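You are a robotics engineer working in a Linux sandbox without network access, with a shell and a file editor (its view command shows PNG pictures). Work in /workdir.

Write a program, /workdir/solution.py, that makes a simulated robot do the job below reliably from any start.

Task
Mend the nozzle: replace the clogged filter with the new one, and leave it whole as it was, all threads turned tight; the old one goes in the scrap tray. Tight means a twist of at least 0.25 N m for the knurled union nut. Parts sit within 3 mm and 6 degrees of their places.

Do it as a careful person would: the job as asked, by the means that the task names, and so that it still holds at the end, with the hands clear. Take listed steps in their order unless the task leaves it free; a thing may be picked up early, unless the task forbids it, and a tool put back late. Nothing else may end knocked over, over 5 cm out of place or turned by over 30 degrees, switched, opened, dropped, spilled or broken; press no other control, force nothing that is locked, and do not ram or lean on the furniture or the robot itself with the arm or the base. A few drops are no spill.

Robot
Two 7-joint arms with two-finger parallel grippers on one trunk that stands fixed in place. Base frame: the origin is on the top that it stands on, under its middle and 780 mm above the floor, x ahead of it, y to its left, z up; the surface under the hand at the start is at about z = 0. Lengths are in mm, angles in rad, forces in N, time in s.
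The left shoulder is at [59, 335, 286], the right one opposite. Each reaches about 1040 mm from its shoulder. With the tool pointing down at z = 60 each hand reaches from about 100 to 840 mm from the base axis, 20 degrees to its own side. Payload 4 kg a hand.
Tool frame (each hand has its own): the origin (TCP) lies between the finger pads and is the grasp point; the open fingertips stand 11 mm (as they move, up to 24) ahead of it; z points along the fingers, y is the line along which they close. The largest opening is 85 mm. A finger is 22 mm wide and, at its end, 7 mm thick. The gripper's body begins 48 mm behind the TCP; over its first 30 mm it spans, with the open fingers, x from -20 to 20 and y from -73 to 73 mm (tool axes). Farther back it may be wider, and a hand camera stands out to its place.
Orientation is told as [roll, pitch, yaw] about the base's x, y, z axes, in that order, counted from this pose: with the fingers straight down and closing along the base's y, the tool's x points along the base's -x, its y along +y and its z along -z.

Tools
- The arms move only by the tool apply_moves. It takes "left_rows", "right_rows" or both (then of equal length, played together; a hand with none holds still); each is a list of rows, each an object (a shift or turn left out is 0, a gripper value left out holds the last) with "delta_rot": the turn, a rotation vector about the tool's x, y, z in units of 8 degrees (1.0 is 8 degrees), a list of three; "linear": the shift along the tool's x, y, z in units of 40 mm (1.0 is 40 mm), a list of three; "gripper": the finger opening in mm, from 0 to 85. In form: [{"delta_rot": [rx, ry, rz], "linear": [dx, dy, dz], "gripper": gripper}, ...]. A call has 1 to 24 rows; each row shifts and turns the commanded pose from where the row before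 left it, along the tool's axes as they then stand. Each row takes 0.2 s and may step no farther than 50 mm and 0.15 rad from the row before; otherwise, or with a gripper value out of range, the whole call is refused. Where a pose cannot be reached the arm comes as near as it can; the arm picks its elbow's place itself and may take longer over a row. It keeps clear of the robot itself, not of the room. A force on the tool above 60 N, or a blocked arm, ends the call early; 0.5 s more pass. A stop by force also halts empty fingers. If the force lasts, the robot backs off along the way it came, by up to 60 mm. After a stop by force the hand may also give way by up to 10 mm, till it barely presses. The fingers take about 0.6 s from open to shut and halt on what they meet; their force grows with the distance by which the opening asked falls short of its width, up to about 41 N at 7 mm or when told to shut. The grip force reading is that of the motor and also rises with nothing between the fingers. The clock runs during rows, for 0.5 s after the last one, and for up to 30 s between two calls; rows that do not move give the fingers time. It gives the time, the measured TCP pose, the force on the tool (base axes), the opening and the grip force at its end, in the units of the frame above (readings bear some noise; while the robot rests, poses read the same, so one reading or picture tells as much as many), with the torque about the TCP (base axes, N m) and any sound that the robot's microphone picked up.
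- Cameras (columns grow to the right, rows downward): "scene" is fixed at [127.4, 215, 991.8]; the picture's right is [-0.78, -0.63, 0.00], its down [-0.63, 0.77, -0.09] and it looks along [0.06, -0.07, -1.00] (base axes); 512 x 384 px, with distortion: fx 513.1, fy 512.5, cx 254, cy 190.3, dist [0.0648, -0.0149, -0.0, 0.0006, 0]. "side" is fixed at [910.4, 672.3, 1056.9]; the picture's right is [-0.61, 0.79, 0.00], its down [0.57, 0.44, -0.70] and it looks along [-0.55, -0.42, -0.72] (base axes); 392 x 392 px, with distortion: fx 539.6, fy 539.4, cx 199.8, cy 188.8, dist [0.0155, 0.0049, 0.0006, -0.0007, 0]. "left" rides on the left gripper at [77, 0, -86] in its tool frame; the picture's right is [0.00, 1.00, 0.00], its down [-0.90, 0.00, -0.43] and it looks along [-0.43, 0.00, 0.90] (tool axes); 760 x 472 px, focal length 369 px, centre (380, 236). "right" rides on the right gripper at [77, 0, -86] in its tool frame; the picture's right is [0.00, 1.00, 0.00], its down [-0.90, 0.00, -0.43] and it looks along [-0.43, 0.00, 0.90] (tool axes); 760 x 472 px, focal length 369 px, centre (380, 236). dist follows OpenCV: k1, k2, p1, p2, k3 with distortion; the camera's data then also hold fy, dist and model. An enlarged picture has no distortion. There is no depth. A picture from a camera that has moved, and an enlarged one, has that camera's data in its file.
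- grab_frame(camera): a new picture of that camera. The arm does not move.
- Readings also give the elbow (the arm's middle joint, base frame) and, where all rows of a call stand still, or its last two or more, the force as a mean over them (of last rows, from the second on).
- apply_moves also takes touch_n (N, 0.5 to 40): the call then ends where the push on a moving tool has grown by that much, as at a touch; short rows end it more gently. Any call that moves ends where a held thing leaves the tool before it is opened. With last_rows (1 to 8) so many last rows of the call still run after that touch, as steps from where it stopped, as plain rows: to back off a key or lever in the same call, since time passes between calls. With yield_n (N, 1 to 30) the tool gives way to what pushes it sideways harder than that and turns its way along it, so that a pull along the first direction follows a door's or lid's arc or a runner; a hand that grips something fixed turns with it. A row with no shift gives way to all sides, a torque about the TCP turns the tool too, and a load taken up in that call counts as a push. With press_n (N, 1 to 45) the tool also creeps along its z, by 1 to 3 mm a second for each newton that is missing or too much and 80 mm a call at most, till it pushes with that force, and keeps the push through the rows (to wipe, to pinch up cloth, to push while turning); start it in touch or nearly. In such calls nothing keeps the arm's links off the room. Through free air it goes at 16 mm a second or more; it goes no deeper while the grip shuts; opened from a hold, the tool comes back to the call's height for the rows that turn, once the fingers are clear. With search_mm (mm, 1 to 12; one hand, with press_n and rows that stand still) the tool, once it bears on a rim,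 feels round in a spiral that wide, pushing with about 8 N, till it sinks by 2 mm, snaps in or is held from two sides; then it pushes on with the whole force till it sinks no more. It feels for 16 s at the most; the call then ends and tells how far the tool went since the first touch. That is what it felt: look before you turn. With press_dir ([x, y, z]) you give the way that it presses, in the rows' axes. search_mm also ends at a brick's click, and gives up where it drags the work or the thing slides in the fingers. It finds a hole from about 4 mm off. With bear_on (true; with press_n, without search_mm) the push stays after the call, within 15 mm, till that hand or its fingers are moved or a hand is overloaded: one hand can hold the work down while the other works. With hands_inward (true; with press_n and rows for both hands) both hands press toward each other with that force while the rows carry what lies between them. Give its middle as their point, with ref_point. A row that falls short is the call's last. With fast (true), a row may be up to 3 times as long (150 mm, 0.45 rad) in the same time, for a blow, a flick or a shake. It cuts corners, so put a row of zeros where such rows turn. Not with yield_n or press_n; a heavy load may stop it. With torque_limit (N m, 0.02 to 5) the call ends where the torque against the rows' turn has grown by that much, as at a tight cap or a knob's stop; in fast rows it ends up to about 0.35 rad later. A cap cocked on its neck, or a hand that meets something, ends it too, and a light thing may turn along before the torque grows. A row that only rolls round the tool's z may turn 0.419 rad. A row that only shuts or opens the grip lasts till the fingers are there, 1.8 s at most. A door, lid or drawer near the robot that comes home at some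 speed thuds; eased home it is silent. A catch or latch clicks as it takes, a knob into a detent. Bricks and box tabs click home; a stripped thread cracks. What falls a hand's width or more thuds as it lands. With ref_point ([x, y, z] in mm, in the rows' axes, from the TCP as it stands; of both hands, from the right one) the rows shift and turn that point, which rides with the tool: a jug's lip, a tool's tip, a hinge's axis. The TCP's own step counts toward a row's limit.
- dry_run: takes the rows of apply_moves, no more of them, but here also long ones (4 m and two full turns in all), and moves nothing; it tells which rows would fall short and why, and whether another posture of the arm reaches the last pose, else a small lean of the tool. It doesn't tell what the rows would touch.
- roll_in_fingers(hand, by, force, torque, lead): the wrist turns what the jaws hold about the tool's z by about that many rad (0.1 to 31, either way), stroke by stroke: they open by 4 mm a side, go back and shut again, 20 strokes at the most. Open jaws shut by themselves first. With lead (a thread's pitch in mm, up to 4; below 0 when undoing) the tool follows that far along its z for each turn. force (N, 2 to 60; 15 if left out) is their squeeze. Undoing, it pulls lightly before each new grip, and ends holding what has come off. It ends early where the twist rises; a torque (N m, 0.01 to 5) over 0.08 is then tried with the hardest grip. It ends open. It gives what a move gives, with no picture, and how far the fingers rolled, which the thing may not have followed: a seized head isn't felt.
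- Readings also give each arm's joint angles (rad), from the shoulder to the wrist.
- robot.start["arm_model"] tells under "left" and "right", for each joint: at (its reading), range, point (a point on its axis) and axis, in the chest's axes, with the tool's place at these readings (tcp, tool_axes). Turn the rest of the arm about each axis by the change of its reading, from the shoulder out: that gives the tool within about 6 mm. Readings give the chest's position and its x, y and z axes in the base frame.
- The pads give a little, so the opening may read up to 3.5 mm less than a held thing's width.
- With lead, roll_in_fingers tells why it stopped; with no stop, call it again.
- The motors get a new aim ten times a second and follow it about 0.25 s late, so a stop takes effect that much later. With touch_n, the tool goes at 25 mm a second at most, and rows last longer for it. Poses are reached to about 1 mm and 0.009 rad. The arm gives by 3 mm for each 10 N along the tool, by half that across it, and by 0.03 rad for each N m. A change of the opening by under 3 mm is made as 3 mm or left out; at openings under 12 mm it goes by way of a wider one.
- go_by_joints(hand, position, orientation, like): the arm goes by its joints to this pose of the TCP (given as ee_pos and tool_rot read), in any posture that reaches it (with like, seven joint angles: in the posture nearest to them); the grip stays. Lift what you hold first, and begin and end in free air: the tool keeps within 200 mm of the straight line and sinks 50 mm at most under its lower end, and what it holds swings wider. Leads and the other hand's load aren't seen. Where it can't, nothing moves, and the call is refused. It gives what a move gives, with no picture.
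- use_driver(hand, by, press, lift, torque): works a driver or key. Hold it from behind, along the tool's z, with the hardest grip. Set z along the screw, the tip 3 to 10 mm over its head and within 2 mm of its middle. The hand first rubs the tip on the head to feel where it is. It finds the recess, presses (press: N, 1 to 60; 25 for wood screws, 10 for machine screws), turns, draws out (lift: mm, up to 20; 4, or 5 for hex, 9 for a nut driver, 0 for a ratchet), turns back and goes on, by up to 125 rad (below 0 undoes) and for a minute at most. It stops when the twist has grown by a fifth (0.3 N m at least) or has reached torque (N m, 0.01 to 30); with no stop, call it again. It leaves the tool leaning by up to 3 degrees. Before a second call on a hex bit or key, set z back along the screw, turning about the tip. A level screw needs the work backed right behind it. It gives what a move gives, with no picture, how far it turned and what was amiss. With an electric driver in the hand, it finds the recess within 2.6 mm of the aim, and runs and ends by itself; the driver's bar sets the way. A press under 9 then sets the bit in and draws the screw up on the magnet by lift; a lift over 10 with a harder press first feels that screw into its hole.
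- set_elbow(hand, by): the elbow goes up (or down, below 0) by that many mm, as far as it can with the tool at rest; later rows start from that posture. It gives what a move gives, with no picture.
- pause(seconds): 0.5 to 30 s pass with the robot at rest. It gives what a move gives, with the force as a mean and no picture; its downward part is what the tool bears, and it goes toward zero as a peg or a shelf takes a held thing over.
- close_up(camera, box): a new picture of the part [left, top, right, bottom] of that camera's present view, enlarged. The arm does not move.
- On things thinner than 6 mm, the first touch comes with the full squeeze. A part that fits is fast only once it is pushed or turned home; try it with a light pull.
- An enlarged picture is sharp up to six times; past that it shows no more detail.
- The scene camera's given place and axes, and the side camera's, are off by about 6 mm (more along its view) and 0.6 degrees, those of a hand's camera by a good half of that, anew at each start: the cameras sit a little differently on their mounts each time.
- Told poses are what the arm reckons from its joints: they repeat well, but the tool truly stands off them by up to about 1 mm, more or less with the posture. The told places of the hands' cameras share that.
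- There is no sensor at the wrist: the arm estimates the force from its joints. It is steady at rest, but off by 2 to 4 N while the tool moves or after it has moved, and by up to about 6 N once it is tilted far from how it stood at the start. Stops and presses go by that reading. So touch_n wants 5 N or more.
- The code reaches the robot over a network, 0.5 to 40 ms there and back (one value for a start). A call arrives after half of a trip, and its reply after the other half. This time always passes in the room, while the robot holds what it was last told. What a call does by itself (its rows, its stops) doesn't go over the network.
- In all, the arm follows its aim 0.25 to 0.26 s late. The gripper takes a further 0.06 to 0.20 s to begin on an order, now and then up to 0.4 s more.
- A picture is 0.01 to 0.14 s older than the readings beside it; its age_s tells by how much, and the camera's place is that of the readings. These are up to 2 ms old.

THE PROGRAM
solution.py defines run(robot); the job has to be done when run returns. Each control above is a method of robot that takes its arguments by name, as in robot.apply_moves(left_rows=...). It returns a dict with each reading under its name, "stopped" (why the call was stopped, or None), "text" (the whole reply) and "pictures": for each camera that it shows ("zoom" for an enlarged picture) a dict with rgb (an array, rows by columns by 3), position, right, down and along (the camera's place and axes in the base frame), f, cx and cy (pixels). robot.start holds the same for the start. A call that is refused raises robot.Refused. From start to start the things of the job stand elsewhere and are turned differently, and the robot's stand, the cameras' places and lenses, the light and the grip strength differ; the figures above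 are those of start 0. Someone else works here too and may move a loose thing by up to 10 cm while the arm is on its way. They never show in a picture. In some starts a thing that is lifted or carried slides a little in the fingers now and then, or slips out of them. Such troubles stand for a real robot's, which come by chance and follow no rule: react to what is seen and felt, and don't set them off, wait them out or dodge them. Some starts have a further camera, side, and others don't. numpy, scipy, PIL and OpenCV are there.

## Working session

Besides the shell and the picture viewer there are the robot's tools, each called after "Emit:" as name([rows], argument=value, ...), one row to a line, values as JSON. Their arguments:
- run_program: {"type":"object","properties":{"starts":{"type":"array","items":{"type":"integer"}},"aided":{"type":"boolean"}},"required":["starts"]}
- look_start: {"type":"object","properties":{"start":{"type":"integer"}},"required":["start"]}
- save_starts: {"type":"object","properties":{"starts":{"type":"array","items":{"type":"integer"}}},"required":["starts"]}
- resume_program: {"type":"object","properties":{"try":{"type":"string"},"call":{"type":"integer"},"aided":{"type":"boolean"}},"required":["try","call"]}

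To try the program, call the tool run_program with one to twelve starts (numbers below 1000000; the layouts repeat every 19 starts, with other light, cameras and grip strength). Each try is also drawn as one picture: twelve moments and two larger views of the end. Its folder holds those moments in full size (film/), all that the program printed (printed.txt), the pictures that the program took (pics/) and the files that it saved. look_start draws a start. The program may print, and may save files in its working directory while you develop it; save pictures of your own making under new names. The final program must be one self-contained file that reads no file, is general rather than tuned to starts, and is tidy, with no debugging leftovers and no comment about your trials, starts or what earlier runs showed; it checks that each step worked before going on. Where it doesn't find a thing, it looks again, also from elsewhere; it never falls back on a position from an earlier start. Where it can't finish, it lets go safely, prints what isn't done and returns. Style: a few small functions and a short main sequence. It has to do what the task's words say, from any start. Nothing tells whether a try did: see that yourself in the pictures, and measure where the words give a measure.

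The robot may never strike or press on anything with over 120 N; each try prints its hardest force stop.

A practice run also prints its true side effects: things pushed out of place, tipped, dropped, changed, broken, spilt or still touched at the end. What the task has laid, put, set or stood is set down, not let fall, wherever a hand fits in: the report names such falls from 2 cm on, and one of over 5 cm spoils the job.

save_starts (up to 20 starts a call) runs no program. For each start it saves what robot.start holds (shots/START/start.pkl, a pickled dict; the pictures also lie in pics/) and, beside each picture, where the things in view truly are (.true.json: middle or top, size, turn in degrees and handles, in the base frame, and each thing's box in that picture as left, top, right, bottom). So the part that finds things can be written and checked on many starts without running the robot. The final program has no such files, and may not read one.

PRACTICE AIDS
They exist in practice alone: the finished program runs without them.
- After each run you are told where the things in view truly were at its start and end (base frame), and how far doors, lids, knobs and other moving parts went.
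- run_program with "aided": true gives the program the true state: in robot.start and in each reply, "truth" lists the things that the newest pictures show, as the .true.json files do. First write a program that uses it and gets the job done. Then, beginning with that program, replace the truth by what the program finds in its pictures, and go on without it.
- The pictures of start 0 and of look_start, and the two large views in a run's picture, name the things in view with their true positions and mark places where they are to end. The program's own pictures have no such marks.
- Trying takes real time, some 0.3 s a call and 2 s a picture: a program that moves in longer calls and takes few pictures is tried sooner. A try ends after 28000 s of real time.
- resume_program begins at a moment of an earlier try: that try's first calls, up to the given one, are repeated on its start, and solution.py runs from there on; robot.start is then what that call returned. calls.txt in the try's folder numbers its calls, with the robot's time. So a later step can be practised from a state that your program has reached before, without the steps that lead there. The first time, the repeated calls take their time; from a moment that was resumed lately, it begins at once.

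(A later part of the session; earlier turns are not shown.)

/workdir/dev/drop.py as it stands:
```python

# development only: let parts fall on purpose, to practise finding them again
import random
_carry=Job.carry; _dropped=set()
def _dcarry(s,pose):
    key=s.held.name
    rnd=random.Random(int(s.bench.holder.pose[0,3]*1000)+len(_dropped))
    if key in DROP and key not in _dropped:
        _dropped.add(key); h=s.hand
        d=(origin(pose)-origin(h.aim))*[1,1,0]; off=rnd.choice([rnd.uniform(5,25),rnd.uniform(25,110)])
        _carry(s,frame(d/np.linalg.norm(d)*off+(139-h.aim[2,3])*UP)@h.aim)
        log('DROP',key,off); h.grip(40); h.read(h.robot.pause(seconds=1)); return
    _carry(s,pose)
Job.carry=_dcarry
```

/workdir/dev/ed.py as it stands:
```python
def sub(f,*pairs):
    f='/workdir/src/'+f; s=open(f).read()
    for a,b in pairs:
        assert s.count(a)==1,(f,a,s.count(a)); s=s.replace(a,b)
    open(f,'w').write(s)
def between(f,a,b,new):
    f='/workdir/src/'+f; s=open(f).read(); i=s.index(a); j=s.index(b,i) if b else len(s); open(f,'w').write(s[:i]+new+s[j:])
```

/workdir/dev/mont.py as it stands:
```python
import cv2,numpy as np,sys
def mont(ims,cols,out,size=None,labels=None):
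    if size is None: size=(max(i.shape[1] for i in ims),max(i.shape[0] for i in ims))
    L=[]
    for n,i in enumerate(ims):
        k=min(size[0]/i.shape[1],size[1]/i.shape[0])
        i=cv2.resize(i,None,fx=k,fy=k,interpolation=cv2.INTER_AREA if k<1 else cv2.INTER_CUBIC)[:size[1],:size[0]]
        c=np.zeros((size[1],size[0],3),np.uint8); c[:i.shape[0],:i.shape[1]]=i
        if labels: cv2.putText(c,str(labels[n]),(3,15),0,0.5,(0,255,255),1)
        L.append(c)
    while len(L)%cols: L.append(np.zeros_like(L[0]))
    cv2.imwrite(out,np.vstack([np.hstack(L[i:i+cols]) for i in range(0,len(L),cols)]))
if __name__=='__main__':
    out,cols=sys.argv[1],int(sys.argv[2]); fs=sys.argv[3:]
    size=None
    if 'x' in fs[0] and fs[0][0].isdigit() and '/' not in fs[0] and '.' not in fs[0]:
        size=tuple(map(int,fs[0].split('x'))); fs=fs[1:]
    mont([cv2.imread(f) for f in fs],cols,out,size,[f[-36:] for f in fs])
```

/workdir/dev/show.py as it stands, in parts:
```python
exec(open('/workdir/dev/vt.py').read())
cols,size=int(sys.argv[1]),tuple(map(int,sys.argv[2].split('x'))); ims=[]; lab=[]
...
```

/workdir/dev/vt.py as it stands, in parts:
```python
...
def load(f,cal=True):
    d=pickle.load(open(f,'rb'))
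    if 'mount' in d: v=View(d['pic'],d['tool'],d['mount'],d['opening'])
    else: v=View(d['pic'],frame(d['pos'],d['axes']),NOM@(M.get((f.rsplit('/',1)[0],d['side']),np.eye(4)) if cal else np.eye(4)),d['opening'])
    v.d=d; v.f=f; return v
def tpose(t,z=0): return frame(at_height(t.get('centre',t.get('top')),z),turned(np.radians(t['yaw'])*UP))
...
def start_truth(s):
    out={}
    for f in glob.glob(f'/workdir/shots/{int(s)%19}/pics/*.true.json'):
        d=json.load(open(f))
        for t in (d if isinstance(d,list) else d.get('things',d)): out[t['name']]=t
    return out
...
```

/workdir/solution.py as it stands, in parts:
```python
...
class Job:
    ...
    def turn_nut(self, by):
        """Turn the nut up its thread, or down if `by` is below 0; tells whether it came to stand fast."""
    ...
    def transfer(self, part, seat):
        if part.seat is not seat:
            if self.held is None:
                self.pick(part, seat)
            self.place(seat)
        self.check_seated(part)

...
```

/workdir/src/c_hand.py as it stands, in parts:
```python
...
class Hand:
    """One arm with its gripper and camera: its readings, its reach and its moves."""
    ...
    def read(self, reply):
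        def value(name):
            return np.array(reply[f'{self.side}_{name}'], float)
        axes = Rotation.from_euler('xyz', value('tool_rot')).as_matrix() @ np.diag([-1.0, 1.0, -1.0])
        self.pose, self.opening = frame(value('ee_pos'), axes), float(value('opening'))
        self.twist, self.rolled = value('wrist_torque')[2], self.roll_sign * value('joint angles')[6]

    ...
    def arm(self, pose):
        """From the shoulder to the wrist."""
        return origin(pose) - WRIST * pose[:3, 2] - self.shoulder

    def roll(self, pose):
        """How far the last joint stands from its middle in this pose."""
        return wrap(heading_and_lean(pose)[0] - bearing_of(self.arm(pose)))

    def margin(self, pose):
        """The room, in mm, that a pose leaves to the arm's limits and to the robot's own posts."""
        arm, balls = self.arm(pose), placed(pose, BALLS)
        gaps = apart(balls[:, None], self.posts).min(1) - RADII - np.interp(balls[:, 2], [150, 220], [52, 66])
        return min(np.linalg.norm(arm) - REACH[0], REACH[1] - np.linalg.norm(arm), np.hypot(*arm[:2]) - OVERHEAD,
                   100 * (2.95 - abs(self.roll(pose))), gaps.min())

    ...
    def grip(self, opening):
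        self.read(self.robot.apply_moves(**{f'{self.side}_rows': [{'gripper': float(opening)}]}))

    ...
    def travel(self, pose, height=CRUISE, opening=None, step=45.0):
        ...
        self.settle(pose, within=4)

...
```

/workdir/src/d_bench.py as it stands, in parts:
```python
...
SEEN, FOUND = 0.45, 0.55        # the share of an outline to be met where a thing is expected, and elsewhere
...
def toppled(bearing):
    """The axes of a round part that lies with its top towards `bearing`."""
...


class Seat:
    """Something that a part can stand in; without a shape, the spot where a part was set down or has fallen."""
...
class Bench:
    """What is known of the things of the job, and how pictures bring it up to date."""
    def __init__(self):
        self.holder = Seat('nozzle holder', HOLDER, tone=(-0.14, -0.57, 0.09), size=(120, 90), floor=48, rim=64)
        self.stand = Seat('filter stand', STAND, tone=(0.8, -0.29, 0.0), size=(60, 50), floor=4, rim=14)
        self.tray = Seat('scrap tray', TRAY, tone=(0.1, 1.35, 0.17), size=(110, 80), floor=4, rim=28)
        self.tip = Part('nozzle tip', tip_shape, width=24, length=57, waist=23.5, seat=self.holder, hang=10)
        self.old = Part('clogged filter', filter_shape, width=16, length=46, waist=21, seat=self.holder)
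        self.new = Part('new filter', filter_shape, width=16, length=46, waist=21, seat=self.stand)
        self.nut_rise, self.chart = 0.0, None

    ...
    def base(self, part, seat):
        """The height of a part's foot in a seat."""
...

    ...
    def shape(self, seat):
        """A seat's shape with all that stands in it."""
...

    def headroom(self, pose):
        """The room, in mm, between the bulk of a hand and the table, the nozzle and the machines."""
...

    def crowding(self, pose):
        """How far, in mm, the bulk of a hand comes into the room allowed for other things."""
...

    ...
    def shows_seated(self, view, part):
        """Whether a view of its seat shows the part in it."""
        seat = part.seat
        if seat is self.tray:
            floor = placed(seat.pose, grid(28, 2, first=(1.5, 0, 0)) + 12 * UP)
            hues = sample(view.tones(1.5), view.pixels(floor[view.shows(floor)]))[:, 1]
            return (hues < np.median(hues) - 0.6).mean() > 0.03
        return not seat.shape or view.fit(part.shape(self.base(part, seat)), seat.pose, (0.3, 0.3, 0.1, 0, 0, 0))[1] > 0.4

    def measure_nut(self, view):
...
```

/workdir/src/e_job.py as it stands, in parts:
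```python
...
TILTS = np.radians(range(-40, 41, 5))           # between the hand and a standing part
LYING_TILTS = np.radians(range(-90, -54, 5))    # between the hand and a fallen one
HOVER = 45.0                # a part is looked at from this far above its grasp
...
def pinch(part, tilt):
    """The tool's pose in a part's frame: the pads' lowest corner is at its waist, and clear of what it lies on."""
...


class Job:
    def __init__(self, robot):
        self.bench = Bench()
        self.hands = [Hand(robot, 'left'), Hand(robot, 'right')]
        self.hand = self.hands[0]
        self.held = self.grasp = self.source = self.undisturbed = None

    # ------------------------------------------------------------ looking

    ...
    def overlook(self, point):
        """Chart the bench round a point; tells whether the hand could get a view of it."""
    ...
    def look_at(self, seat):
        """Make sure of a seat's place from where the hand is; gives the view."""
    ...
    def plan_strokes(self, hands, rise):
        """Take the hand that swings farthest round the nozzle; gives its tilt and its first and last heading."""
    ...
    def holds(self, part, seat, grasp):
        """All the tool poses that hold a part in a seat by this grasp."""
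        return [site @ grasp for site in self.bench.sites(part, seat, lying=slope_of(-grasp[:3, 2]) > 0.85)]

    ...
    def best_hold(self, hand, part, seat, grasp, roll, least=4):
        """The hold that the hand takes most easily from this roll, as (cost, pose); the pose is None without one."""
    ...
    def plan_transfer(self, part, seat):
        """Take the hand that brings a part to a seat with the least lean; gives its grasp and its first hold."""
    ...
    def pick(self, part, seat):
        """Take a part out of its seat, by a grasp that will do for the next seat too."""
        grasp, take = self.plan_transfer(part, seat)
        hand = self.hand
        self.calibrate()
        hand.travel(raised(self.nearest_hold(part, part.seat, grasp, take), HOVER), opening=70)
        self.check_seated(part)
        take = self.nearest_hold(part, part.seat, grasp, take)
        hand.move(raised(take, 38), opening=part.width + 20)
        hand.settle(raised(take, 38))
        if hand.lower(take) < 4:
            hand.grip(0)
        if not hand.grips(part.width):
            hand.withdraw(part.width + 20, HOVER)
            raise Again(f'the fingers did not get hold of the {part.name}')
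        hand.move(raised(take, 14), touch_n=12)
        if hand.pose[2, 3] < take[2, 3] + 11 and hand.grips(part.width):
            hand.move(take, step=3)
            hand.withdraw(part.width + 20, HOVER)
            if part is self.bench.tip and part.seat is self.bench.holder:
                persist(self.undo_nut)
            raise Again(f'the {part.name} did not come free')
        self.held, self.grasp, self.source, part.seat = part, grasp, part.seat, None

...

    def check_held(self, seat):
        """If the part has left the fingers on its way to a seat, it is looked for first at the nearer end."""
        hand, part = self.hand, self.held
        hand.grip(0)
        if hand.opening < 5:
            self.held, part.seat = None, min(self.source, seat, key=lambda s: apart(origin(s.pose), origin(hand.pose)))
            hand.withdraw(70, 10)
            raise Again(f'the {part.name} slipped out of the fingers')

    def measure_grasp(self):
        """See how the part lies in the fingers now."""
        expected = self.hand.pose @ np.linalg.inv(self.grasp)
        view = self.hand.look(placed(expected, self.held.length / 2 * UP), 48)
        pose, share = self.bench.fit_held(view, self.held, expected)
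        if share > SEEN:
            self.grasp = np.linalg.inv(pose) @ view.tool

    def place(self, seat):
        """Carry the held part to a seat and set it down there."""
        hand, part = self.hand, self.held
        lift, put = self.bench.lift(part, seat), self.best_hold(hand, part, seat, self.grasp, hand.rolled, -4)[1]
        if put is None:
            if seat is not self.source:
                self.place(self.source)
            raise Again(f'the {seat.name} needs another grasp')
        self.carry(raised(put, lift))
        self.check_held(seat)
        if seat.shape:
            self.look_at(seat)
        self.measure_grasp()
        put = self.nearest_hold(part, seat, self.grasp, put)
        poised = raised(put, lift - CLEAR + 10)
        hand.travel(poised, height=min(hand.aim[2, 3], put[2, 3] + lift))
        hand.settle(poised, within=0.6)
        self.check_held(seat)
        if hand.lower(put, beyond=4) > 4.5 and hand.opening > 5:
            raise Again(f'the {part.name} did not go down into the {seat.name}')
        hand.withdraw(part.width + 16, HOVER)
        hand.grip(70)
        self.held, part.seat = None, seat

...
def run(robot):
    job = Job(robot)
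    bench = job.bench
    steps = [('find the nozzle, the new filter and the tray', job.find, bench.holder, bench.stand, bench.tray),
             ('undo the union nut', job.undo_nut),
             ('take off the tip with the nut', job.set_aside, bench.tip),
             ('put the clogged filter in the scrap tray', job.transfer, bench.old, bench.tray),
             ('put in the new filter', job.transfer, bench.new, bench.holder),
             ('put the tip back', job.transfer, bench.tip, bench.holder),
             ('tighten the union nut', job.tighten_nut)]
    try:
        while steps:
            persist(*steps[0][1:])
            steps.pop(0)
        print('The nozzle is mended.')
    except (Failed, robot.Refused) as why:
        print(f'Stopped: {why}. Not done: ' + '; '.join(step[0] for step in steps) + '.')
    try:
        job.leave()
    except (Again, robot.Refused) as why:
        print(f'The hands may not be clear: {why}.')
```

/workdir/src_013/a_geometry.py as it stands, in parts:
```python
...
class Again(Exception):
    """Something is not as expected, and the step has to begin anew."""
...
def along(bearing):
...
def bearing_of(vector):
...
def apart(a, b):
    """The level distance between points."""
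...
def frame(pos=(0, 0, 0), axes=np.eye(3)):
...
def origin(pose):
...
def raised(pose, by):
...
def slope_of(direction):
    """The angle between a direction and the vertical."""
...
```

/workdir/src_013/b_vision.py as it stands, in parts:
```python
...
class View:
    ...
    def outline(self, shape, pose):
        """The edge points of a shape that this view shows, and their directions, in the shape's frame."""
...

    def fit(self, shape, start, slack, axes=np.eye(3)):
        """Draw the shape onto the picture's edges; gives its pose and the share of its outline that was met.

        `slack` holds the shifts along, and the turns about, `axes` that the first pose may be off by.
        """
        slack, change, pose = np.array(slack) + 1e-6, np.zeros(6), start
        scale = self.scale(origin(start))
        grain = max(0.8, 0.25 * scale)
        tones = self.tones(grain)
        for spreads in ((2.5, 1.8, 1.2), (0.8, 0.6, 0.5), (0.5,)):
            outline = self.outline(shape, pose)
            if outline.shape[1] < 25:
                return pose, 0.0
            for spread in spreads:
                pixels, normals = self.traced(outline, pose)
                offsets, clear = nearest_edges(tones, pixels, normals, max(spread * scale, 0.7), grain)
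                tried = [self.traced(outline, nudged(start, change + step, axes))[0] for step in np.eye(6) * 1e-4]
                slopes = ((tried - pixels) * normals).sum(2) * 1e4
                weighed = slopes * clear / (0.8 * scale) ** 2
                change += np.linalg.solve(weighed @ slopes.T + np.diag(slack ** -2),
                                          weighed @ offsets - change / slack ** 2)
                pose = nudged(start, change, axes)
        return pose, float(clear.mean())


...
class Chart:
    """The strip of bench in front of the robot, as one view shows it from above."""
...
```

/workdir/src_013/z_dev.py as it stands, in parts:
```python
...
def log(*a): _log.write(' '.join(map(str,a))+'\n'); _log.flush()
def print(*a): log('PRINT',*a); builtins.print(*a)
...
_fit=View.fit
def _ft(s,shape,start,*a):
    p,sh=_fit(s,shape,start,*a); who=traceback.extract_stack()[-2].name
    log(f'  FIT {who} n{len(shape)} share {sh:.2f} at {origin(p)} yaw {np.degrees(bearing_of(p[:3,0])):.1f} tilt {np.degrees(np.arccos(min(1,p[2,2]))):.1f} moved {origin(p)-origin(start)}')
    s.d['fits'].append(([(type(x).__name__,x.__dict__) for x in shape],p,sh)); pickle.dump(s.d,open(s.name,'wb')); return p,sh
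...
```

```bash
cd /workdir && for r in 012_start7 012_start5 015_start36; do grep -A2 "^DROP clog" runs/$r/log.txt | grep -o "old \[.*" ; grep -o "holder \[[0-9, -]*\]" runs/$r/log.txt | head -1; done; cat > /tmp/t.py <<'EOF'
exec(open('/workdir/dev/vt.py').read())
class R: pass
for st,foot,mid in((0,(280.65,412.97,7.75),(265,430,8)),(18,(176,358,8),(156,370,8))):
    r=R(); r.start=pickle.load(open(f'/workdir/shots/{st}/start.pkl','rb')); job=Job(r); b=job.bench; T=start_truth(st)
    b.holder.pose=tpose(T['nozzle holder']); b.stand.pose=tpose(T['new filter']); b.tip.seat=None; b.old.seat=None
    b.chart=Chart(load(sorted(glob.glob(f'/workdir/runs/015_start{38 if st==0 else 37}/v*overlook.pkl'))[-1]))
    b.new.seat=Seat('x',pose=frame(foot,toppled(bearing_of(np.subtract(mid,foot)))),level=False)
    for h in job.hands:
        for t in np.radians(range(-90,-29,10)):
            g=pinch(b.new,t); p=job.holds(b.new,b.new.seat,g)[0]; H=job.holds(b.new,b.holder,g)
            print(st,h.side,round(np.degrees(t)),'take m %.0f roll %.1f arm %.0f head %.0f crowd %.0f'%(h.margin(p),h.roll(p),np.linalg.norm(h.arm(p)),b.headroom(p),b.crowding(p)),'put cost %.2f'%job.best_hold(h,b.new,b.holder,g,0)[0])
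EOF
python /tmp/t.py
```

```text
old [246, 24, 87] y-149 t0
holder [234, 23, 32]
old [235, 248, 87] y-45 t0
holder [242, 254, 32]
old [246, 382, 87] y-69 t0
holder [240, 375, 32]
0 left -90 take m -27 roll 1.8 arm 231 head 54 crowd 6 put cost 8.15
0 left -80 take m -35 roll 1.6 arm 223 head 54 crowd 6 put cost 0.15
0 left -70 take m -30 roll 1.3 arm 228 head 53 crowd 7 put cost 0.18
0 left -60 take m -14 roll 1.1 arm 244 head 36 crowd 24 put cost 0.15
0 left -50 take m 11 roll 1.0 arm 269 head 15 crowd 26 put cost 0.15
0 left -40 take m 43 roll 0.8 arm 301 head -16 crowd 26 put cost 0.14
0 left -30 take m 78 roll 0.8 arm 336 head -38 crowd 37 put cost 0.14
0 right -90 take m -71 roll 1.0 arm 793 head 54 crowd 6 put cost 8.01
0 right -80 take m -104 roll 0.9 arm 826 head 54 crowd 6 put cost 0.45
0 right -70 take m -137 roll 0.9 arm 859 head 53 crowd 7 put cost 0.02
0 right -60 take m -170 roll 0.8 arm 892 head 36 crowd 24 put cost 0.02
0 right -50 take m -202 roll 0.8 arm 924 head 15 crowd 26 put cost 0.01
0 right -40 take m -233 roll 0.8 arm 955 head -16 crowd 26 put cost 0.01
0 right -30 take m -260 roll 0.8 arm 982 head -38 crowd 37 put cost 0.00
18 left -90 take m -147 roll 2.1 arm 111 head 54 crowd 0 put cost 9.16
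18 left -80 take m -162 roll 1.5 arm 96 head 55 crowd 5 put cost 1.16
18 left -70 take m -150 roll 0.9 arm 108 head 53 crowd 7 put cost 1.16
18 left -60 take m -117 roll 0.6 arm 141 head 36 crowd 22 put cost 0.16
18 left -50 take m -77 roll 0.5 arm 181 head 15 crowd 22 put cost 0.21
18 left -40 take m -39 roll 0.4 arm 227 head -15 crowd 26 put cost 0.18
18 left -30 take m -37 roll 0.3 arm 271 head -38 crowd 33 put cost 0.18
18 right -90 take m -36 roll 1.2 arm 712 head 54 crowd 0 put cost 7.02
18 right -80 take m -37 roll 1.1 arm 737 head 55 crowd 5 put cost 0.02
18 right -70 take m -42 roll 1.0 arm 764 head 53 crowd 7 put cost 0.02
18 right -60 take m -69 roll 1.0 arm 791 head 36 crowd 22 put cost 0.02
18 right -50 take m -97 roll 0.9 arm 819 head 15 crowd 22 put cost 0.01
18 right -40 take m -125 roll 0.9 arm 847 head -15 crowd 26 put cost 0.01
18 right -30 take m -150 roll 0.9 arm 872 head -38 crowd 33 put cost 0.00
```

```bash
cd /workdir && cat > /tmp/t.py <<'EOF'
exec(open('/workdir/dev/vt.py').read())
class R: pass
Hand.reachable=lambda s,p:np.ones(len(p),bool); Hand.stand_aside=lambda s:None; Bench.crowding=lambda s,p:0
rng=np.random.default_rng(0); bad=0;n=0
for st in range(19):
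    r=R(); r.start=pickle.load(open(f'/workdir/shots/{st}/start.pkl','rb')); T=start_truth(st); out=[]
    for k in range(7):
        job=Job(r); b=job.bench
        b.holder.pose=tpose(T['nozzle holder']); b.stand.pose=tpose(T['new filter']); b.tray.pose=tpose(T['scrap tray'])
        s=[b.holder,b.holder,b.holder,b.stand,b.stand,b.stand,b.tray][k]
        if k: s.pose=frame(rng.uniform(50,100)*along(rng.uniform(0,6.3)))@s.pose
        if min(apart(origin(s.pose),job.hands[0].posts))<110 or s.pose[0,3]<90: continue
        try:
            t=job.plan_strokes(job.hands,4); L=[abs(t[0])]; b.tip.seat=None
            g,take=job.plan_transfer(b.old,b.tray); L.append(slope_of(-take[:3,2])); b.old.seat=None
            g,take=job.plan_transfer(b.new,b.holder); L.append(slope_of(-take[:3,2]))
            out.append('/'.join('%.0f'%np.degrees(x) for x in L))
        except Failed as e: out.append(f'[{e} {s.name} {origin(s.pose)[:2].round()}]'); bad+=1
        n+=1
    print(st,*out,flush=True)
print(bad,n)
EOF
time timeout 560 python /tmp/t.py
```

```text
0 0/0/0 0/0/0 0/0/0 0/0/0 0/0/0 0/0/0 0/5/0
1 0/10/10 0/0/10 0/5/10 0/10/10 0/10/20 0/10/10 0/5/15
2 0/0/0 0/0/0 0/0/0 0/0/0 0/0/0 0/0/0
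3 0/10/15 0/0/15 0/10/15 0/10/15 0/10/10 0/0/15
4 0/0/0 0/0/0 0/0/0 0/0/10 0/0/15 0/0/0 0/5/0
5 0/10/10 0/10/10 0/20/10 0/10/5 0/10/10 0/10/10 0/10/10
6 0/10/10 0/0/5 0/25/25 0/10/10 0/10/10 0/10/10
7 0/0/0 0/0/0 0/0/0 0/0/0 0/0/0 0/0/0 0/0/0
8 0/0/0 0/0/0 0/0/0 0/0/0 0/0/0 0/0/0 0/0/0
9 0/0/0 0/0/0 0/0/0 0/0/0 0/0/0 0/0/0 0/0/0
10 0/0/0 10/5/5 30/20/20 0/0/0 0/0/0 0/0/0 0/0/0
11 0/0/0 0/0/0 0/0/0 0/0/0 0/0/0 0/0/0
12 0/0/0 0/0/0 0/0/0 0/0/0 0/0/0 0/0/0 0/0/0
13 0/0/5 0/0/5 0/0/5 0/0/10 0/0/0 0/0/0 0/0/5
14 0/15/15 0/10/15 0/15/25 0/15/0 0/15/15 0/0/15
15 0/15/15 25/10/10 0/20/20 0/15/15 0/15/15 0/15/15 0/15/15
16 0/0/0 0/0/0 0/0/0 0/0/0 0/0/0 0/0/0 0/0/0
17 20/10/10 5/25/25 0/0/5 20/10/15 20/10/10 20/10/15 20/10/10
18 0/10/0 0/5/0 0/10/15 0/10/5 0/15/0
0 126
real	1m5.370s
user	1m5.426s
sys	0m0.071s
```

```bash
cd /workdir && cat > /tmp/e.py <<'EOF'
exec(open('/workdir/dev/ed.py').read())
sub('b_vision.py',
("def fit(self, shape, start, slack, axes=np.eye(3)):","def fit(self, shape, start, slack, axes=np.eye(3), above=-np.inf):"),
("""        `slack` holds the shifts along, and the turns about, `axes` that the first pose may be off by.
""","""        `slack` holds the shifts along, and the turns about, `axes` that the first pose may be off by.
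        Only what lies `above` that height of the shape counts for the share.
"""),
("""            if outline.shape[1] < 25:
""","""            counted = outline[0, :, 2] > above
            if counted.sum() < 25:
"""),
("float(clear.mean())","float(clear[counted].mean())"))
sub('d_bench.py',
('"""Whether a view of its seat shows the part in it."""','"""Whether a view of its seat shows the part: its head, or in the tray a patch that is not the tray\'s hue."""'),
("""        return not seat.shape or view.fit(part.shape(self.base(part, seat)), seat.pose, (0.3, 0.3, 0.1, 0, 0, 0))[1] > 0.4
""","""        foot, play = raised(seat.pose, self.base(part, seat)), (0.3, 0.3, 0.1, 0.004, 0.004, 0)
        return not seat.shape or view.fit(part.shape(0), foot, play, above=part.length - 20)[1] > SEEN
"""))
between('e_job.py','    def check_held(self','    def measure_grasp','''    def check_held(self, seat, put):
        """If the part has left the fingers on its way to a seat, it is looked for first at the nearer end."""
        hand, part = self.hand, self.held
        hand.grip(0)
        if hand.opening < 5:
            if apart(origin(self.take), origin(hand.pose)) < apart(origin(put), origin(hand.pose)):
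                seat, put = self.source, self.take
            self.held, part.seat = None, seat
            hand.travel(raised(put, HOVER), opening=70)
            raise Again(f'the {part.name} slipped out of the fingers')

''')
s=open('/workdir/src/e_job.py').read().replace("self.check_held(seat)","self.check_held(seat, put)"); open('/workdir/src/e_job.py','w').write(s)
sub('e_job.py',
("self.held, self.grasp, self.source, part.seat = part, grasp, part.seat, None","self.held, self.grasp, self.take, self.source, part.seat = part, grasp, take, part.seat, None"),
("self.held = self.grasp = self.source =","self.held = self.grasp = self.take = self.source ="),
("range(-90, -54, 5)","range(-90, -49, 5)"),
("        if seat.shape:\n            self.look_at(seat)","        if seat.shape and not sideways(put):\n            self.look_at(seat)"),
("lying=slope_of(-grasp[:3, 2]) > 0.85)","lying=sideways(grasp))"),
("class Job:",'''def sideways(pose):
    """Whether the fingers lie more level than upright; they then hide from the camera what is below them."""
    return slope_of(-pose[:3, 2]) > np.pi / 4


class Job:'''))
sub('z_dev.py',("def _ft(s,shape,start,*a):\n    p,sh=_fit(s,shape,start,*a)","def _ft(s,shape,start,*a,**k):\n    p,sh=_fit(s,shape,start,*a,**k)"))
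EOF
python /tmp/e.py; cat > /tmp/t.py <<'EOF'
exec(open('/workdir/dev/vt.py').read())
def mk(sh):
    S=[]
    for n,d in sh: o=object.__new__(globals()[n]); o.__dict__.update(d); S.append(o)
    return S
R=[]
for lg in sorted(glob.glob('/workdir/runs/01[1235]*/log.txt')):
    pic=None;k=0
    for l in open(lg):
        if l.startswith('  PIC'): pic=l.split()[1];k=0
        if l.startswith('  FIT'):
            if 'shows_seated' in l:
                v=load(lg[:-7]+pic); sh,_,s=v.d['fits'][k]; p=v.d['fits'][0][1]; S=mk(sh); base=S[0].foot[2]; L=S[0].corners[-1][1]; S[0].foot[2]=0
                R.append([round(v.fit(S,raised(p,base),(a,a,.1,b,b,0),above=L-20)[1],2) for a,b in((.3,.004),(.3,0),(.5,.02))]+[int(base+L),lg[14:-8]+'/'+pic[:3]])
            k+=1
R.sort()
for r in R[16:32]: print(*r)
EOF
python /tmp/t.py
```

```text
0.25 0.24 0.27 50 012_start7/v22
0.25 0.24 0.28 94 015_start35/v14
0.26 0.26 0.27 50 015_start33/v24
0.27 0.26 0.31 94 015_start36/v14
0.28 0.28 0.28 94 012_start6/v17
0.31 0.31 0.3 94 015_start37/v14
0.34 0.33 0.36 94 015_start33/v14
0.35 0.34 0.37 94 012_start5/v17
0.47 0.45 0.57 94 012_start7/v14
0.6 0.61 0.61 121 013_start20/v27
0.61 0.6 0.6 121 015_start37/v10
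0.64 0.64 0.64 121 011_start15/v10
0.65 0.64 0.64 121 012_start5/v10
0.66 0.65 0.66 57 011_start8/v14
0.67 0.67 0.66 121 013_start24/v10
0.67 0.67 0.68 57 011_start15/v13
```

```bash
cd /workdir && sed -i 's/(0.3, 0.3, 0.1, 0.004, 0.004, 0)/(0.3, 0.3, 0.1, 0, 0, 0)/' src/d_bench.py && cat src/*.py dev/drop.py - > solution.py <<'EOF'
DROP=set()
_sa=Job.set_aside; _once=[]
def _dsa(s,part):
    y=s.bench.holder.pose[1,3]
    if not _once:
        _once.append(1)
        if y<100:
            s.turn_nut(-0.11); log('CATCH A',s.turn_nut(2.5))
            _sa(s,part); s.transfer(part,s.bench.holder); s.turn_nut(-0.11); log('CATCH B')
        else: DROP.add('new filter')
    return _sa(s,part)
Job.set_aside=_dsa
EOF
```

```text
(no output)
```

Emit:
run_program(starts=[47,33,48,51,44], aided=true)

```text
start 47: the program ran to its end; ended at 452 s after 314 calls; force stops 0; side effects: none; picture: runs/016_start47/film.png
truly, at the start (base frame, mm): nozzle holder middle [158.0, 19.0, 32.0], turned -151.0 degrees; new filter middle [242.0, 191.0, 27.0], turned -87.0 degrees; nozzle tip middle [158.0, 19.0, 93.0], turned -151.0 degrees; knurled union nut middle [158.0, 19.0, 65.0], turned -151.0 degrees; scrap tray top [357.0, 164.0, 4.0], turned 77.0 degrees; first left bristle tips middle [483.0, -131.0, 148.0], slid to -0.0 (shut 0.0, open 28.0); first near bristle tips middle [464.0, -156.0, 147.0], slid to -0.0 (shut 0.0, open 28.0); second left bristle tips middle [517.0, -135.0, 148.0], slid to -0.0 (shut 0.0, open 28.0); near nipper jaw middle [507.0, -182.0, 171.0], turned to 7.0 degrees (shut 0.0, open 7.0); first left bristle tuft middle [483.0, -131.0, 116.0], turned to 0.0 degrees (shut 0.0, open 50.0); second near bristle tips middle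 [464.0, -188.0, 147.0], slid to -0.0 (shut 0.0, open 28.0); far nipper jaw middle [517.0, -182.0, 171.0], turned to 7.0 degrees (shut 0.0, open 7.0); first near bristle tuft middle [464.0, -156.0, 115.0], turned to 0.0 degrees (shut 0.0, open 50.0); second left bristle tuft middle [517.0, -135.0, 116.0], turned to 0.0 degrees (shut 0.0, open 50.0); first far bristle tips middle [546.0, -150.0, 148.0], slid to -0.0 (shut 0.0, open 28.0); second near bristle tuft middle [464.0, -188.0, 115.0], turned to -0.0 degrees (shut 0.0, open 50.0)
truly, at the end (base frame, mm): nozzle holder middle [159.0, 19.0, 32.0], turned -151.0 degrees; new filter middle [159.0, 19.0, 71.0], turned -133.0 degrees; nozzle tip middle [159.0, 19.0, 93.0], turned -31.0 degrees; knurled union nut middle [159.0, 19.0, 65.0], turned 125.0 degrees; clogged filter middle [359.0, 165.0, 27.0], turned -106.0 degrees; scrap tray top [357.0, 164.0, 4.0], turned 77.0 degrees; air hose middle [439.0, -483.0, 82.0]; second near bristle tips middle [464.0, -188.0, 147.0], slid to -0.0 (shut 0.0, open 28.0); near nipper jaw middle [507.0, -182.0, 171.0], turned to 7.0 degrees (shut 0.0, open 7.0); far nipper jaw middle [517.0, -182.0, 171.0], turned to 7.0 degrees (shut 0.0, open 7.0); second near bristle tuft middle [464.0, -188.0, 115.0], turned to -0.0 degrees (shut 0.0, open 50.0); finished component middle [401.0, -358.0, 27.0], turned -89.0 degrees; finished component middle [358.0, -391.0, 27.0], turned -88.0 degrees; first near bristle tips middle [464.0, -156.0, 147.0], slid to -0.0 (shut 0.0, open 28.0); finished component middle [401.0, -424.0, 27.0], turned -91.0 degrees; finished component middle [444.0, -391.0, 27.0], turned -88.0 degrees
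truly, parts that move: first left bristle tips slides from 0 (shut) to 28 (open) mm: -0 at the start, -0 to -0 on the way, -0 at the end; first near bristle tips slides from 0 (shut) to 28 (open) mm: -0 at the start, -0 to -0 on the way, -0 at the end; second left bristle tips slides from 0 (shut) to 28 (open) mm: -0 at the start, -0 to -0 on the way, -0 at the end; near nipper jaw turns from 0 (shut) to 7 (open) degrees: 7 at the start, 7 to 7 on the way, 7 at the end; first left bristle tuft turns from 0 (shut) to 50 (open) degrees: 0 at the start, 0 to 0 on the way, 0 at the end; second near bristle tips slides from 0 (shut) to 28 (open) mm: -0 at the start, -0 to -0 on the way, -0 at the end; far nipper jaw turns from 0 (shut) to 7 (open) degrees: 7 at the start, 7 to 7 on the way, 7 at the end; first near bristle tuft turns from 0 (shut) to 50 (open) degrees: 0 at the start, 0 to 0 on the way, 0 at the end
The nozzle tip did not come free; trying again.
The nozzle is mended.

start 33: the program ran to its end; ended at 301 s after 234 calls; force stops 0; side effects: none; picture: runs/016_start33/film.png
truly, at the start (base frame, mm): nozzle holder middle [188.0, 295.0, 32.0], turned -114.0 degrees; new filter middle [229.0, 422.0, 27.0], turned -86.0 degrees; nozzle tip middle [188.0, 295.0, 93.0], turned -114.0 degrees; knurled union nut middle [188.0, 295.0, 65.0], turned -114.0 degrees; scrap tray top [334.0, 368.0, 4.0], turned 76.0 degrees; first near bristle tips middle [464.0, 44.0, 147.0], slid to -0.0 (shut 0.0, open 28.0); second near bristle tips middle [464.0, 12.0, 147.0], slid to -0.0 (shut 0.0, open 28.0); near nipper jaw middle [507.0, 18.0, 171.0], turned to 7.0 degrees (shut 0.0, open 7.0); first left bristle tips middle [483.0, 69.0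, 148.0], slid to -0.0 (shut 0.0, open 28.0); far nipper jaw middle [517.0, 18.0, 171.0], turned to 7.0 degrees (shut 0.0, open 7.0); first near bristle tuft middle [464.0, 44.0, 115.0], turned to 0.0 degrees (shut 0.0, open 50.0); second left bristle tips middle [517.0, 65.0, 148.0], slid to -0.0 (shut 0.0, open 28.0); second near bristle tuft middle [464.0, 12.0, 115.0], turned to -0.0 degrees (shut 0.0, open 50.0); first left bristle tuft middle [483.0, 69.0, 116.0], turned to 0.0 degrees (shut 0.0, open 50.0); first far bristle tips middle [546.0, 50.0, 148.0], slid to -0.0 (shut 0.0, open 28.0); second left bristle tuft middle [517.0, 65.0, 116.0], turned to 0.0 degrees (shut 0.0, open 50.0)
truly, at the end (base frame, mm): nozzle holder middle [188.0, 295.0, 32.0], turned -114.0 degrees; new filter middle [236.0, 423.0, 22.0], turned -29.0 degrees; nozzle tip middle [281.0, 224.0, 29.0], turned -99.0 degrees; knurled union nut middle [280.0, 224.0, 11.0], turned 107.0 degrees; clogged filter middle [334.0, 368.0, 27.0], turned -129.0 degrees; scrap tray top [334.0, 368.0, 4.0], turned 76.0 degrees; air hose middle [439.0, -283.0, 82.0]; pressure knob middle [350.0, -580.0, 112.0], turned to 200.0 degrees (shut 0.0, open 280.0); good bin middle [360.0, 560.0, 30.0], turned -88.0 degrees; finished component middle [401.0, -257.0, 27.0], turned -90.0 degrees; terminal block middle [456.0, -344.0, 7.0], turned -82.0 degrees; finished component middle [444.0, -257.0, 27.0], turned -91.0 degrees; terminal block middle [474.0, -364.0, 7.0], turned -72.0 degrees; reject bin middle [360.0, 690.0, 30.0], turned -90.0 degrees; air hose middle [537.0, -312.0, 34.0]; finished component middle [401.0, -224.0, 27.0], turned -91.0 degrees
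truly, parts that move: first near bristle tips slides from 0 (shut) to 28 (open) mm: -0 at the start, -0 to -0 on the way, -0 at the end; second near bristle tips slides from 0 (shut) to 28 (open) mm: -0 at the start, -0 to -0 on the way, -0 at the end; near nipper jaw turns from 0 (shut) to 7 (open) degrees: 7 at the start, 7 to 7 on the way, 7 at the end; first left bristle tips slides from 0 (shut) to 28 (open) mm: -0 at the start, -0 to -0 on the way, -0 at the end; far nipper jaw turns from 0 (shut) to 7 (open) degrees: 7 at the start, 7 to 7 on the way, 7 at the end; first near bristle tuft turns from 0 (shut) to 50 (open) degrees: 0 at the start, 0 to 0 on the way, 0 at the end; second left bristle tips slides from 0 (shut) to 28 (open) mm: -0 at the start, -0 to -0 on the way, -0 at the end; second near bristle tuft turns from 0 (shut) to 50 (open) degrees: -0 at the start, -0 to -0 on the way, -0 at the end
The new filter slipped out of the fingers; trying again.
The new filter was not in the filter stand; trying again.
The new filter was not where it had been; trying again.
The new filter was not where it had been; trying again.
The new filter was not where it had been; trying again.
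The new filter was not where it had been; trying again.
The new filter was not where it had been; trying again.
The new filter was not where it had been; trying again.
Stopped: it went wrong too often. Not done: put in the new filter; put the tip back; tighten the union nut.

start 48: the program ran to its end; ended at 358 s after 222 calls; force stops 0; side effects: none; picture: runs/016_start48/film.png
truly, at the start (base frame, mm): nozzle holder middle [297.0, 432.0, 32.0], turned -67.0 degrees; new filter middle [211.0, 628.0, 27.0], turned -119.0 degrees; nozzle tip middle [297.0, 432.0, 93.0], turned -67.0 degrees; knurled union nut middle [297.0, 432.0, 65.0], turned -67.0 degrees; scrap tray top [357.0, 597.0, 4.0], turned -74.0 degrees; reset button middle [633.0, 534.0, 57.0], slid to -0.0 (shut 0.0, open 4.0); gauge button middle [633.0, 583.0, 57.0], slid to -0.0 (shut 0.0, open 4.0); air hose middle [439.0, -83.0, 82.0]; second near bristle tips middle [464.0, 212.0, 147.0], slid to -0.0 (shut 0.0, open 28.0); nip button middle [633.0, 633.0, 57.0], slid to -0.0 (shut 0.0, open 4.0); near nipper jaw middle [507.0, 218.0, 171.0], turned to 7.0 degrees (shut 0.0, open 7.0); raw component middle [520.0, 487.0, 7.0], turned -87.0 degrees; far nipper jaw middle [517.0, 218.0, 171.0], turned to 7.0 degrees (shut 0.0, open 7.0); raw component middle [468.0, 487.0, 7.0], turned -83.0 degrees; bench power switch middle [633.0, 685.0, 60.0], turned to 90.0 degrees (shut 0.0, open 90.0); second near bristle tuft middle [464.0, 212.0, 115.0], turned to -0.0 degrees (shut 0.0, open 50.0)
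truly, at the end (base frame, mm): nozzle holder middle [297.0, 432.0, 32.0], turned -67.0 degrees; new filter middle [298.0, 432.0, 71.0], turned -135.0 degrees; nozzle tip middle [298.0, 432.0, 93.0], turned -8.0 degrees; knurled union nut middle [297.0, 432.0, 65.0], turned -179.0 degrees; clogged filter middle [356.0, 595.0, 27.0], turned -52.0 degrees; scrap tray top [357.0, 597.0, 4.0], turned -74.0 degrees; pressure knob middle [350.0, -380.0, 112.0], turned to 200.0 degrees (shut 0.0, open 280.0); air valve middle [350.0, -503.0, 100.0], turned to 90.0 degrees (shut 0.0, open 90.0); filter stand middle [211.0, 628.0, 7.0], turned -119.0 degrees; orange tray middle [357.0, 597.0, 14.0], turned -74.0 degrees; good bin middle [360.0, 760.0, 30.0], turned -88.0 degrees; pliers middle [217.0, -382.0, 8.0], turned -86.0 degrees; dusting brush middle [570.0, -500.0, 8.0], turned 5.0 degrees; raw component middle [468.0, 487.0, 7.0], turned -83.0 degrees; air hose middle [439.0, -83.0, 82.0]; ink pad middle [510.0, 645.0, 8.0], turned -90.0 degrees
truly, parts that move: reset button slides from 0 (shut) to 4 (open) mm: -0 at the start, -0 to -0 on the way, -0 at the end; gauge button slides from 0 (shut) to 4 (open) mm: -0 at the start, -0 to -0 on the way, -0 at the end; second near bristle tips slides from 0 (shut) to 28 (open) mm: -0 at the start, -0 to -0 on the way, -0 at the end; nip button slides from 0 (shut) to 4 (open) mm: -0 at the start, -0 to -0 on the way, -0 at the end; near nipper jaw turns from 0 (shut) to 7 (open) degrees: 7 at the start, 7 to 7 on the way, 7 at the end; far nipper jaw turns from 0 (shut) to 7 (open) degrees: 7 at the start, 7 to 7 on the way, 7 at the end; bench power switch turns from 0 (shut) to 90 (open) degrees: 90 at the start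, 90 to 90 on the way, 90 at the end; second near bristle tuft turns from 0 (shut) to 50 (open) degrees: -0 at the start, -0 to -0 on the way, -0 at the end
The new filter slipped out of the fingers; trying again.
The new filter was not in the filter stand; trying again.
The nozzle is mended.

start 51: the program ran to its end; ended at 196 s after 133 calls; force stops 0; side effects: none; picture: runs/016_start51/film.png
truly, at the start (base frame, mm): nozzle holder middle [319.0, 304.0, 32.0], turned -145.0 degrees; new filter middle [263.0, 479.0, 27.0], turned -99.0 degrees; nozzle tip middle [319.0, 304.0, 93.0], turned -145.0 degrees; knurled union nut middle [319.0, 304.0, 65.0], turned -145.0 degrees; scrap tray top [374.0, 480.0, 4.0], turned -93.0 degrees; second near bristle tips middle [464.0, 62.0, 147.0], slid to -0.0 (shut 0.0, open 28.0); first near bristle tips middle [464.0, 94.0, 147.0], slid to -0.0 (shut 0.0, open 28.0); near nipper jaw middle [507.0, 68.0, 171.0], turned to 7.0 degrees (shut 0.0, open 7.0); far nipper jaw middle [517.0, 68.0, 171.0], turned to 7.0 degrees (shut 0.0, open 7.0); second near bristle tuft middle [464.0, 62.0, 115.0], turned to -0.0 degrees (shut 0.0, open 50.0); first left bristle tips middle [483.0, 119.0, 148.0], slid to -0.0 (shut 0.0, open 28.0); first near bristle tuft middle [464.0, 94.0, 115.0], turned to 0.0 degrees (shut 0.0, open 50.0); second left bristle tips middle [517.0, 115.0, 148.0], slid to -0.0 (shut 0.0, open 28.0); first left bristle tuft middle [483.0, 119.0, 116.0], turned to 0.0 degrees (shut 0.0, open 50.0); second far bristle tips middle [552.0, 69.0, 148.0], slid to -0.0 (shut 0.0, open 28.0); first far bristle tips middle [546.0, 100.0, 148.0], slid to -0.0 (shut 0.0, open 28.0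)
truly, at the end (base frame, mm): nozzle holder middle [319.0, 304.0, 32.0], turned -145.0 degrees; new filter middle [247.0, 492.0, 22.0], turned 66.0 degrees; nozzle tip middle [316.0, 175.0, 29.0], turned -131.0 degrees; knurled union nut middle [316.0, 176.0, 11.0], turned 76.0 degrees; clogged filter middle [375.0, 480.0, 27.0], turned -115.0 degrees; scrap tray top [374.0, 480.0, 4.0], turned -93.0 degrees; pressure knob middle [350.0, -530.0, 112.0], turned to 200.0 degrees (shut 0.0, open 280.0); air hose middle [439.0, -233.0, 82.0]; good bin middle [360.0, 610.0, 30.0], turned -88.0 degrees; terminal block middle [474.0, -314.0, 7.0], turned -72.0 degrees; terminal block middle [456.0, -294.0, 7.0], turned -82.0 degrees; filter stand middle [263.0, 479.0, 7.0], turned -99.0 degrees; finished component middle [401.0, -207.0, 27.0], turned -90.0 degrees; air hose middle [537.0, -262.0, 34.0]; reject bin middle [360.0, 740.0, 30.0], turned -90.0 degrees; orange tray middle [374.0, 480.0, 14.0], turned -93.0 degrees
truly, parts that move: second near bristle tips slides from 0 (shut) to 28 (open) mm: -0 at the start, -0 to -0 on the way, -0 at the end; first near bristle tips slides from 0 (shut) to 28 (open) mm: -0 at the start, -0 to -0 on the way, -0 at the end; near nipper jaw turns from 0 (shut) to 7 (open) degrees: 7 at the start, 7 to 7 on the way, 7 at the end; far nipper jaw turns from 0 (shut) to 7 (open) degrees: 7 at the start, 7 to 7 on the way, 7 at the end; second near bristle tuft turns from 0 (shut) to 50 (open) degrees: -0 at the start, -0 to -0 on the way, -0 at the end; first left bristle tips slides from 0 (shut) to 28 (open) mm: -0 at the start, -0 to -0 on the way, -0 at the end; first near bristle tuft turns from 0 (shut) to 50 (open) degrees: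 0 at the start, 0 to 0 on the way, 0 at the end; second left bristle tips slides from 0 (shut) to 28 (open) mm: -0 at the start, -0 to -0 on the way, -0 at the end
The new filter slipped out of the fingers; trying again.
The new filter was not in the filter stand; trying again.
Stopped: no hand can bring the new filter to the nozzle holder. Not done: put in the new filter; put the tip back; tighten the union nut.

start 44: the program ran to its end; ended at 269 s after 212 calls; force stops 0; side effects: none; picture: runs/016_start44/film.png
truly, at the start (base frame, mm): nozzle holder middle [257.0, 264.0, 32.0], turned -78.0 degrees; new filter middle [183.0, 550.0, 27.0], turned -100.0 degrees; nozzle tip middle [257.0, 264.0, 93.0], turned -78.0 degrees; knurled union nut middle [257.0, 264.0, 65.0], turned -78.0 degrees; scrap tray top [310.0, 520.0, 4.0], turned -73.0 degrees; near nipper jaw middle [457.0, 118.0, 171.0], turned to 7.0 degrees (shut 0.0, open 7.0); second near bristle tips middle [414.0, 112.0, 147.0], slid to -0.0 (shut 0.0, open 28.0); far nipper jaw middle [467.0, 118.0, 171.0], turned to 7.0 degrees (shut 0.0, open 7.0); first near bristle tips middle [414.0, 144.0, 147.0], slid to -0.0 (shut 0.0, open 28.0); second near bristle tuft middle [414.0, 112.0, 115.0], turned to -0.0 degrees (shut 0.0, open 50.0); first left bristle tips middle [433.0, 169.0, 148.0], slid to -0.0 (shut 0.0, open 28.0); second far bristle tips middle [502.0, 119.0, 148.0], slid to -0.0 (shut 0.0, open 28.0); second left bristle tips middle [467.0, 165.0, 148.0], slid to -0.0 (shut 0.0, open 28.0); first near bristle tuft middle [414.0, 144.0, 115.0], turned to 0.0 degrees (shut 0.0, open 50.0); first far bristle tips middle [496.0, 150.0, 148.0], slid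 to -0.0 (shut 0.0, open 28.0); first left bristle tuft middle [433.0, 169.0, 116.0], turned to 0.0 degrees (shut 0.0, open 50.0)
truly, at the end (base frame, mm): nozzle holder middle [257.0, 264.0, 32.0], turned -79.0 degrees; new filter middle [26.0, 279.0, 8.0], turned 59.0 degrees; nozzle tip middle [292.0, 140.0, 29.0], turned -63.0 degrees; knurled union nut middle [292.0, 140.0, 11.0], turned 144.0 degrees; clogged filter middle [311.0, 521.0, 27.0], turned -17.0 degrees; scrap tray top [310.0, 520.0, 4.0], turned -73.0 degrees; pressure knob middle [300.0, -480.0, 112.0], turned to 200.0 degrees (shut 0.0, open 280.0); good bin middle [310.0, 660.0, 30.0], turned -88.0 degrees; air hose middle [389.0, -183.0, 82.0]; orange tray middle [310.0, 520.0, 14.0], turned -73.0 degrees; filter stand middle [184.0, 557.0, 7.0], turned -102.0 degrees; air valve middle [300.0, -603.0, 100.0], turned to 90.0 degrees (shut 0.0, open 90.0); terminal block middle [424.0, -264.0, 7.0], turned -72.0 degrees; terminal block middle [406.0, -244.0, 7.0], turned -82.0 degrees; air hose middle [487.0, -212.0, 34.0]; reject bin middle [310.0, 790.0, 30.0], turned -90.0 degrees
truly, parts that move: near nipper jaw turns from 0 (shut) to 7 (open) degrees: 7 at the start, 7 to 7 on the way, 7 at the end; second near bristle tips slides from 0 (shut) to 28 (open) mm: -0 at the start, -0 to -0 on the way, -0 at the end; far nipper jaw turns from 0 (shut) to 7 (open) degrees: 7 at the start, 7 to 7 on the way, 7 at the end; first near bristle tips slides from 0 (shut) to 28 (open) mm: -0 at the start, -0 to -0 on the way, -0 at the end; second near bristle tuft turns from 0 (shut) to 50 (open) degrees: -0 at the start, -0 to -0 on the way, -0 at the end; first left bristle tips slides from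 0 (shut) to 28 (open) mm: -0 at the start, -0 to -0 on the way, -0 at the end; second far bristle tips slides from 0 (shut) to 28 (open) mm: -0 at the start, -0 to -0 on the way, -0 at the end; second left bristle tips slides from 0 (shut) to 28 (open) mm: -0 at the start, -0 to -0 on the way, -0 at the end
The new filter slipped out of the fingers; trying again.
The new filter was not in the filter stand; trying again.
The new filter was not where it had been; trying again.
The new filter was not where it had been; trying again.
The new filter was not where it had been; trying again.
The new filter was not where it had been; trying again.
The new filter was not where it had been; trying again.
The new filter was not where it had been; trying again.
Stopped: it went wrong too often. Not done: put in the new filter; put the tip back; tighten the union nut.
```

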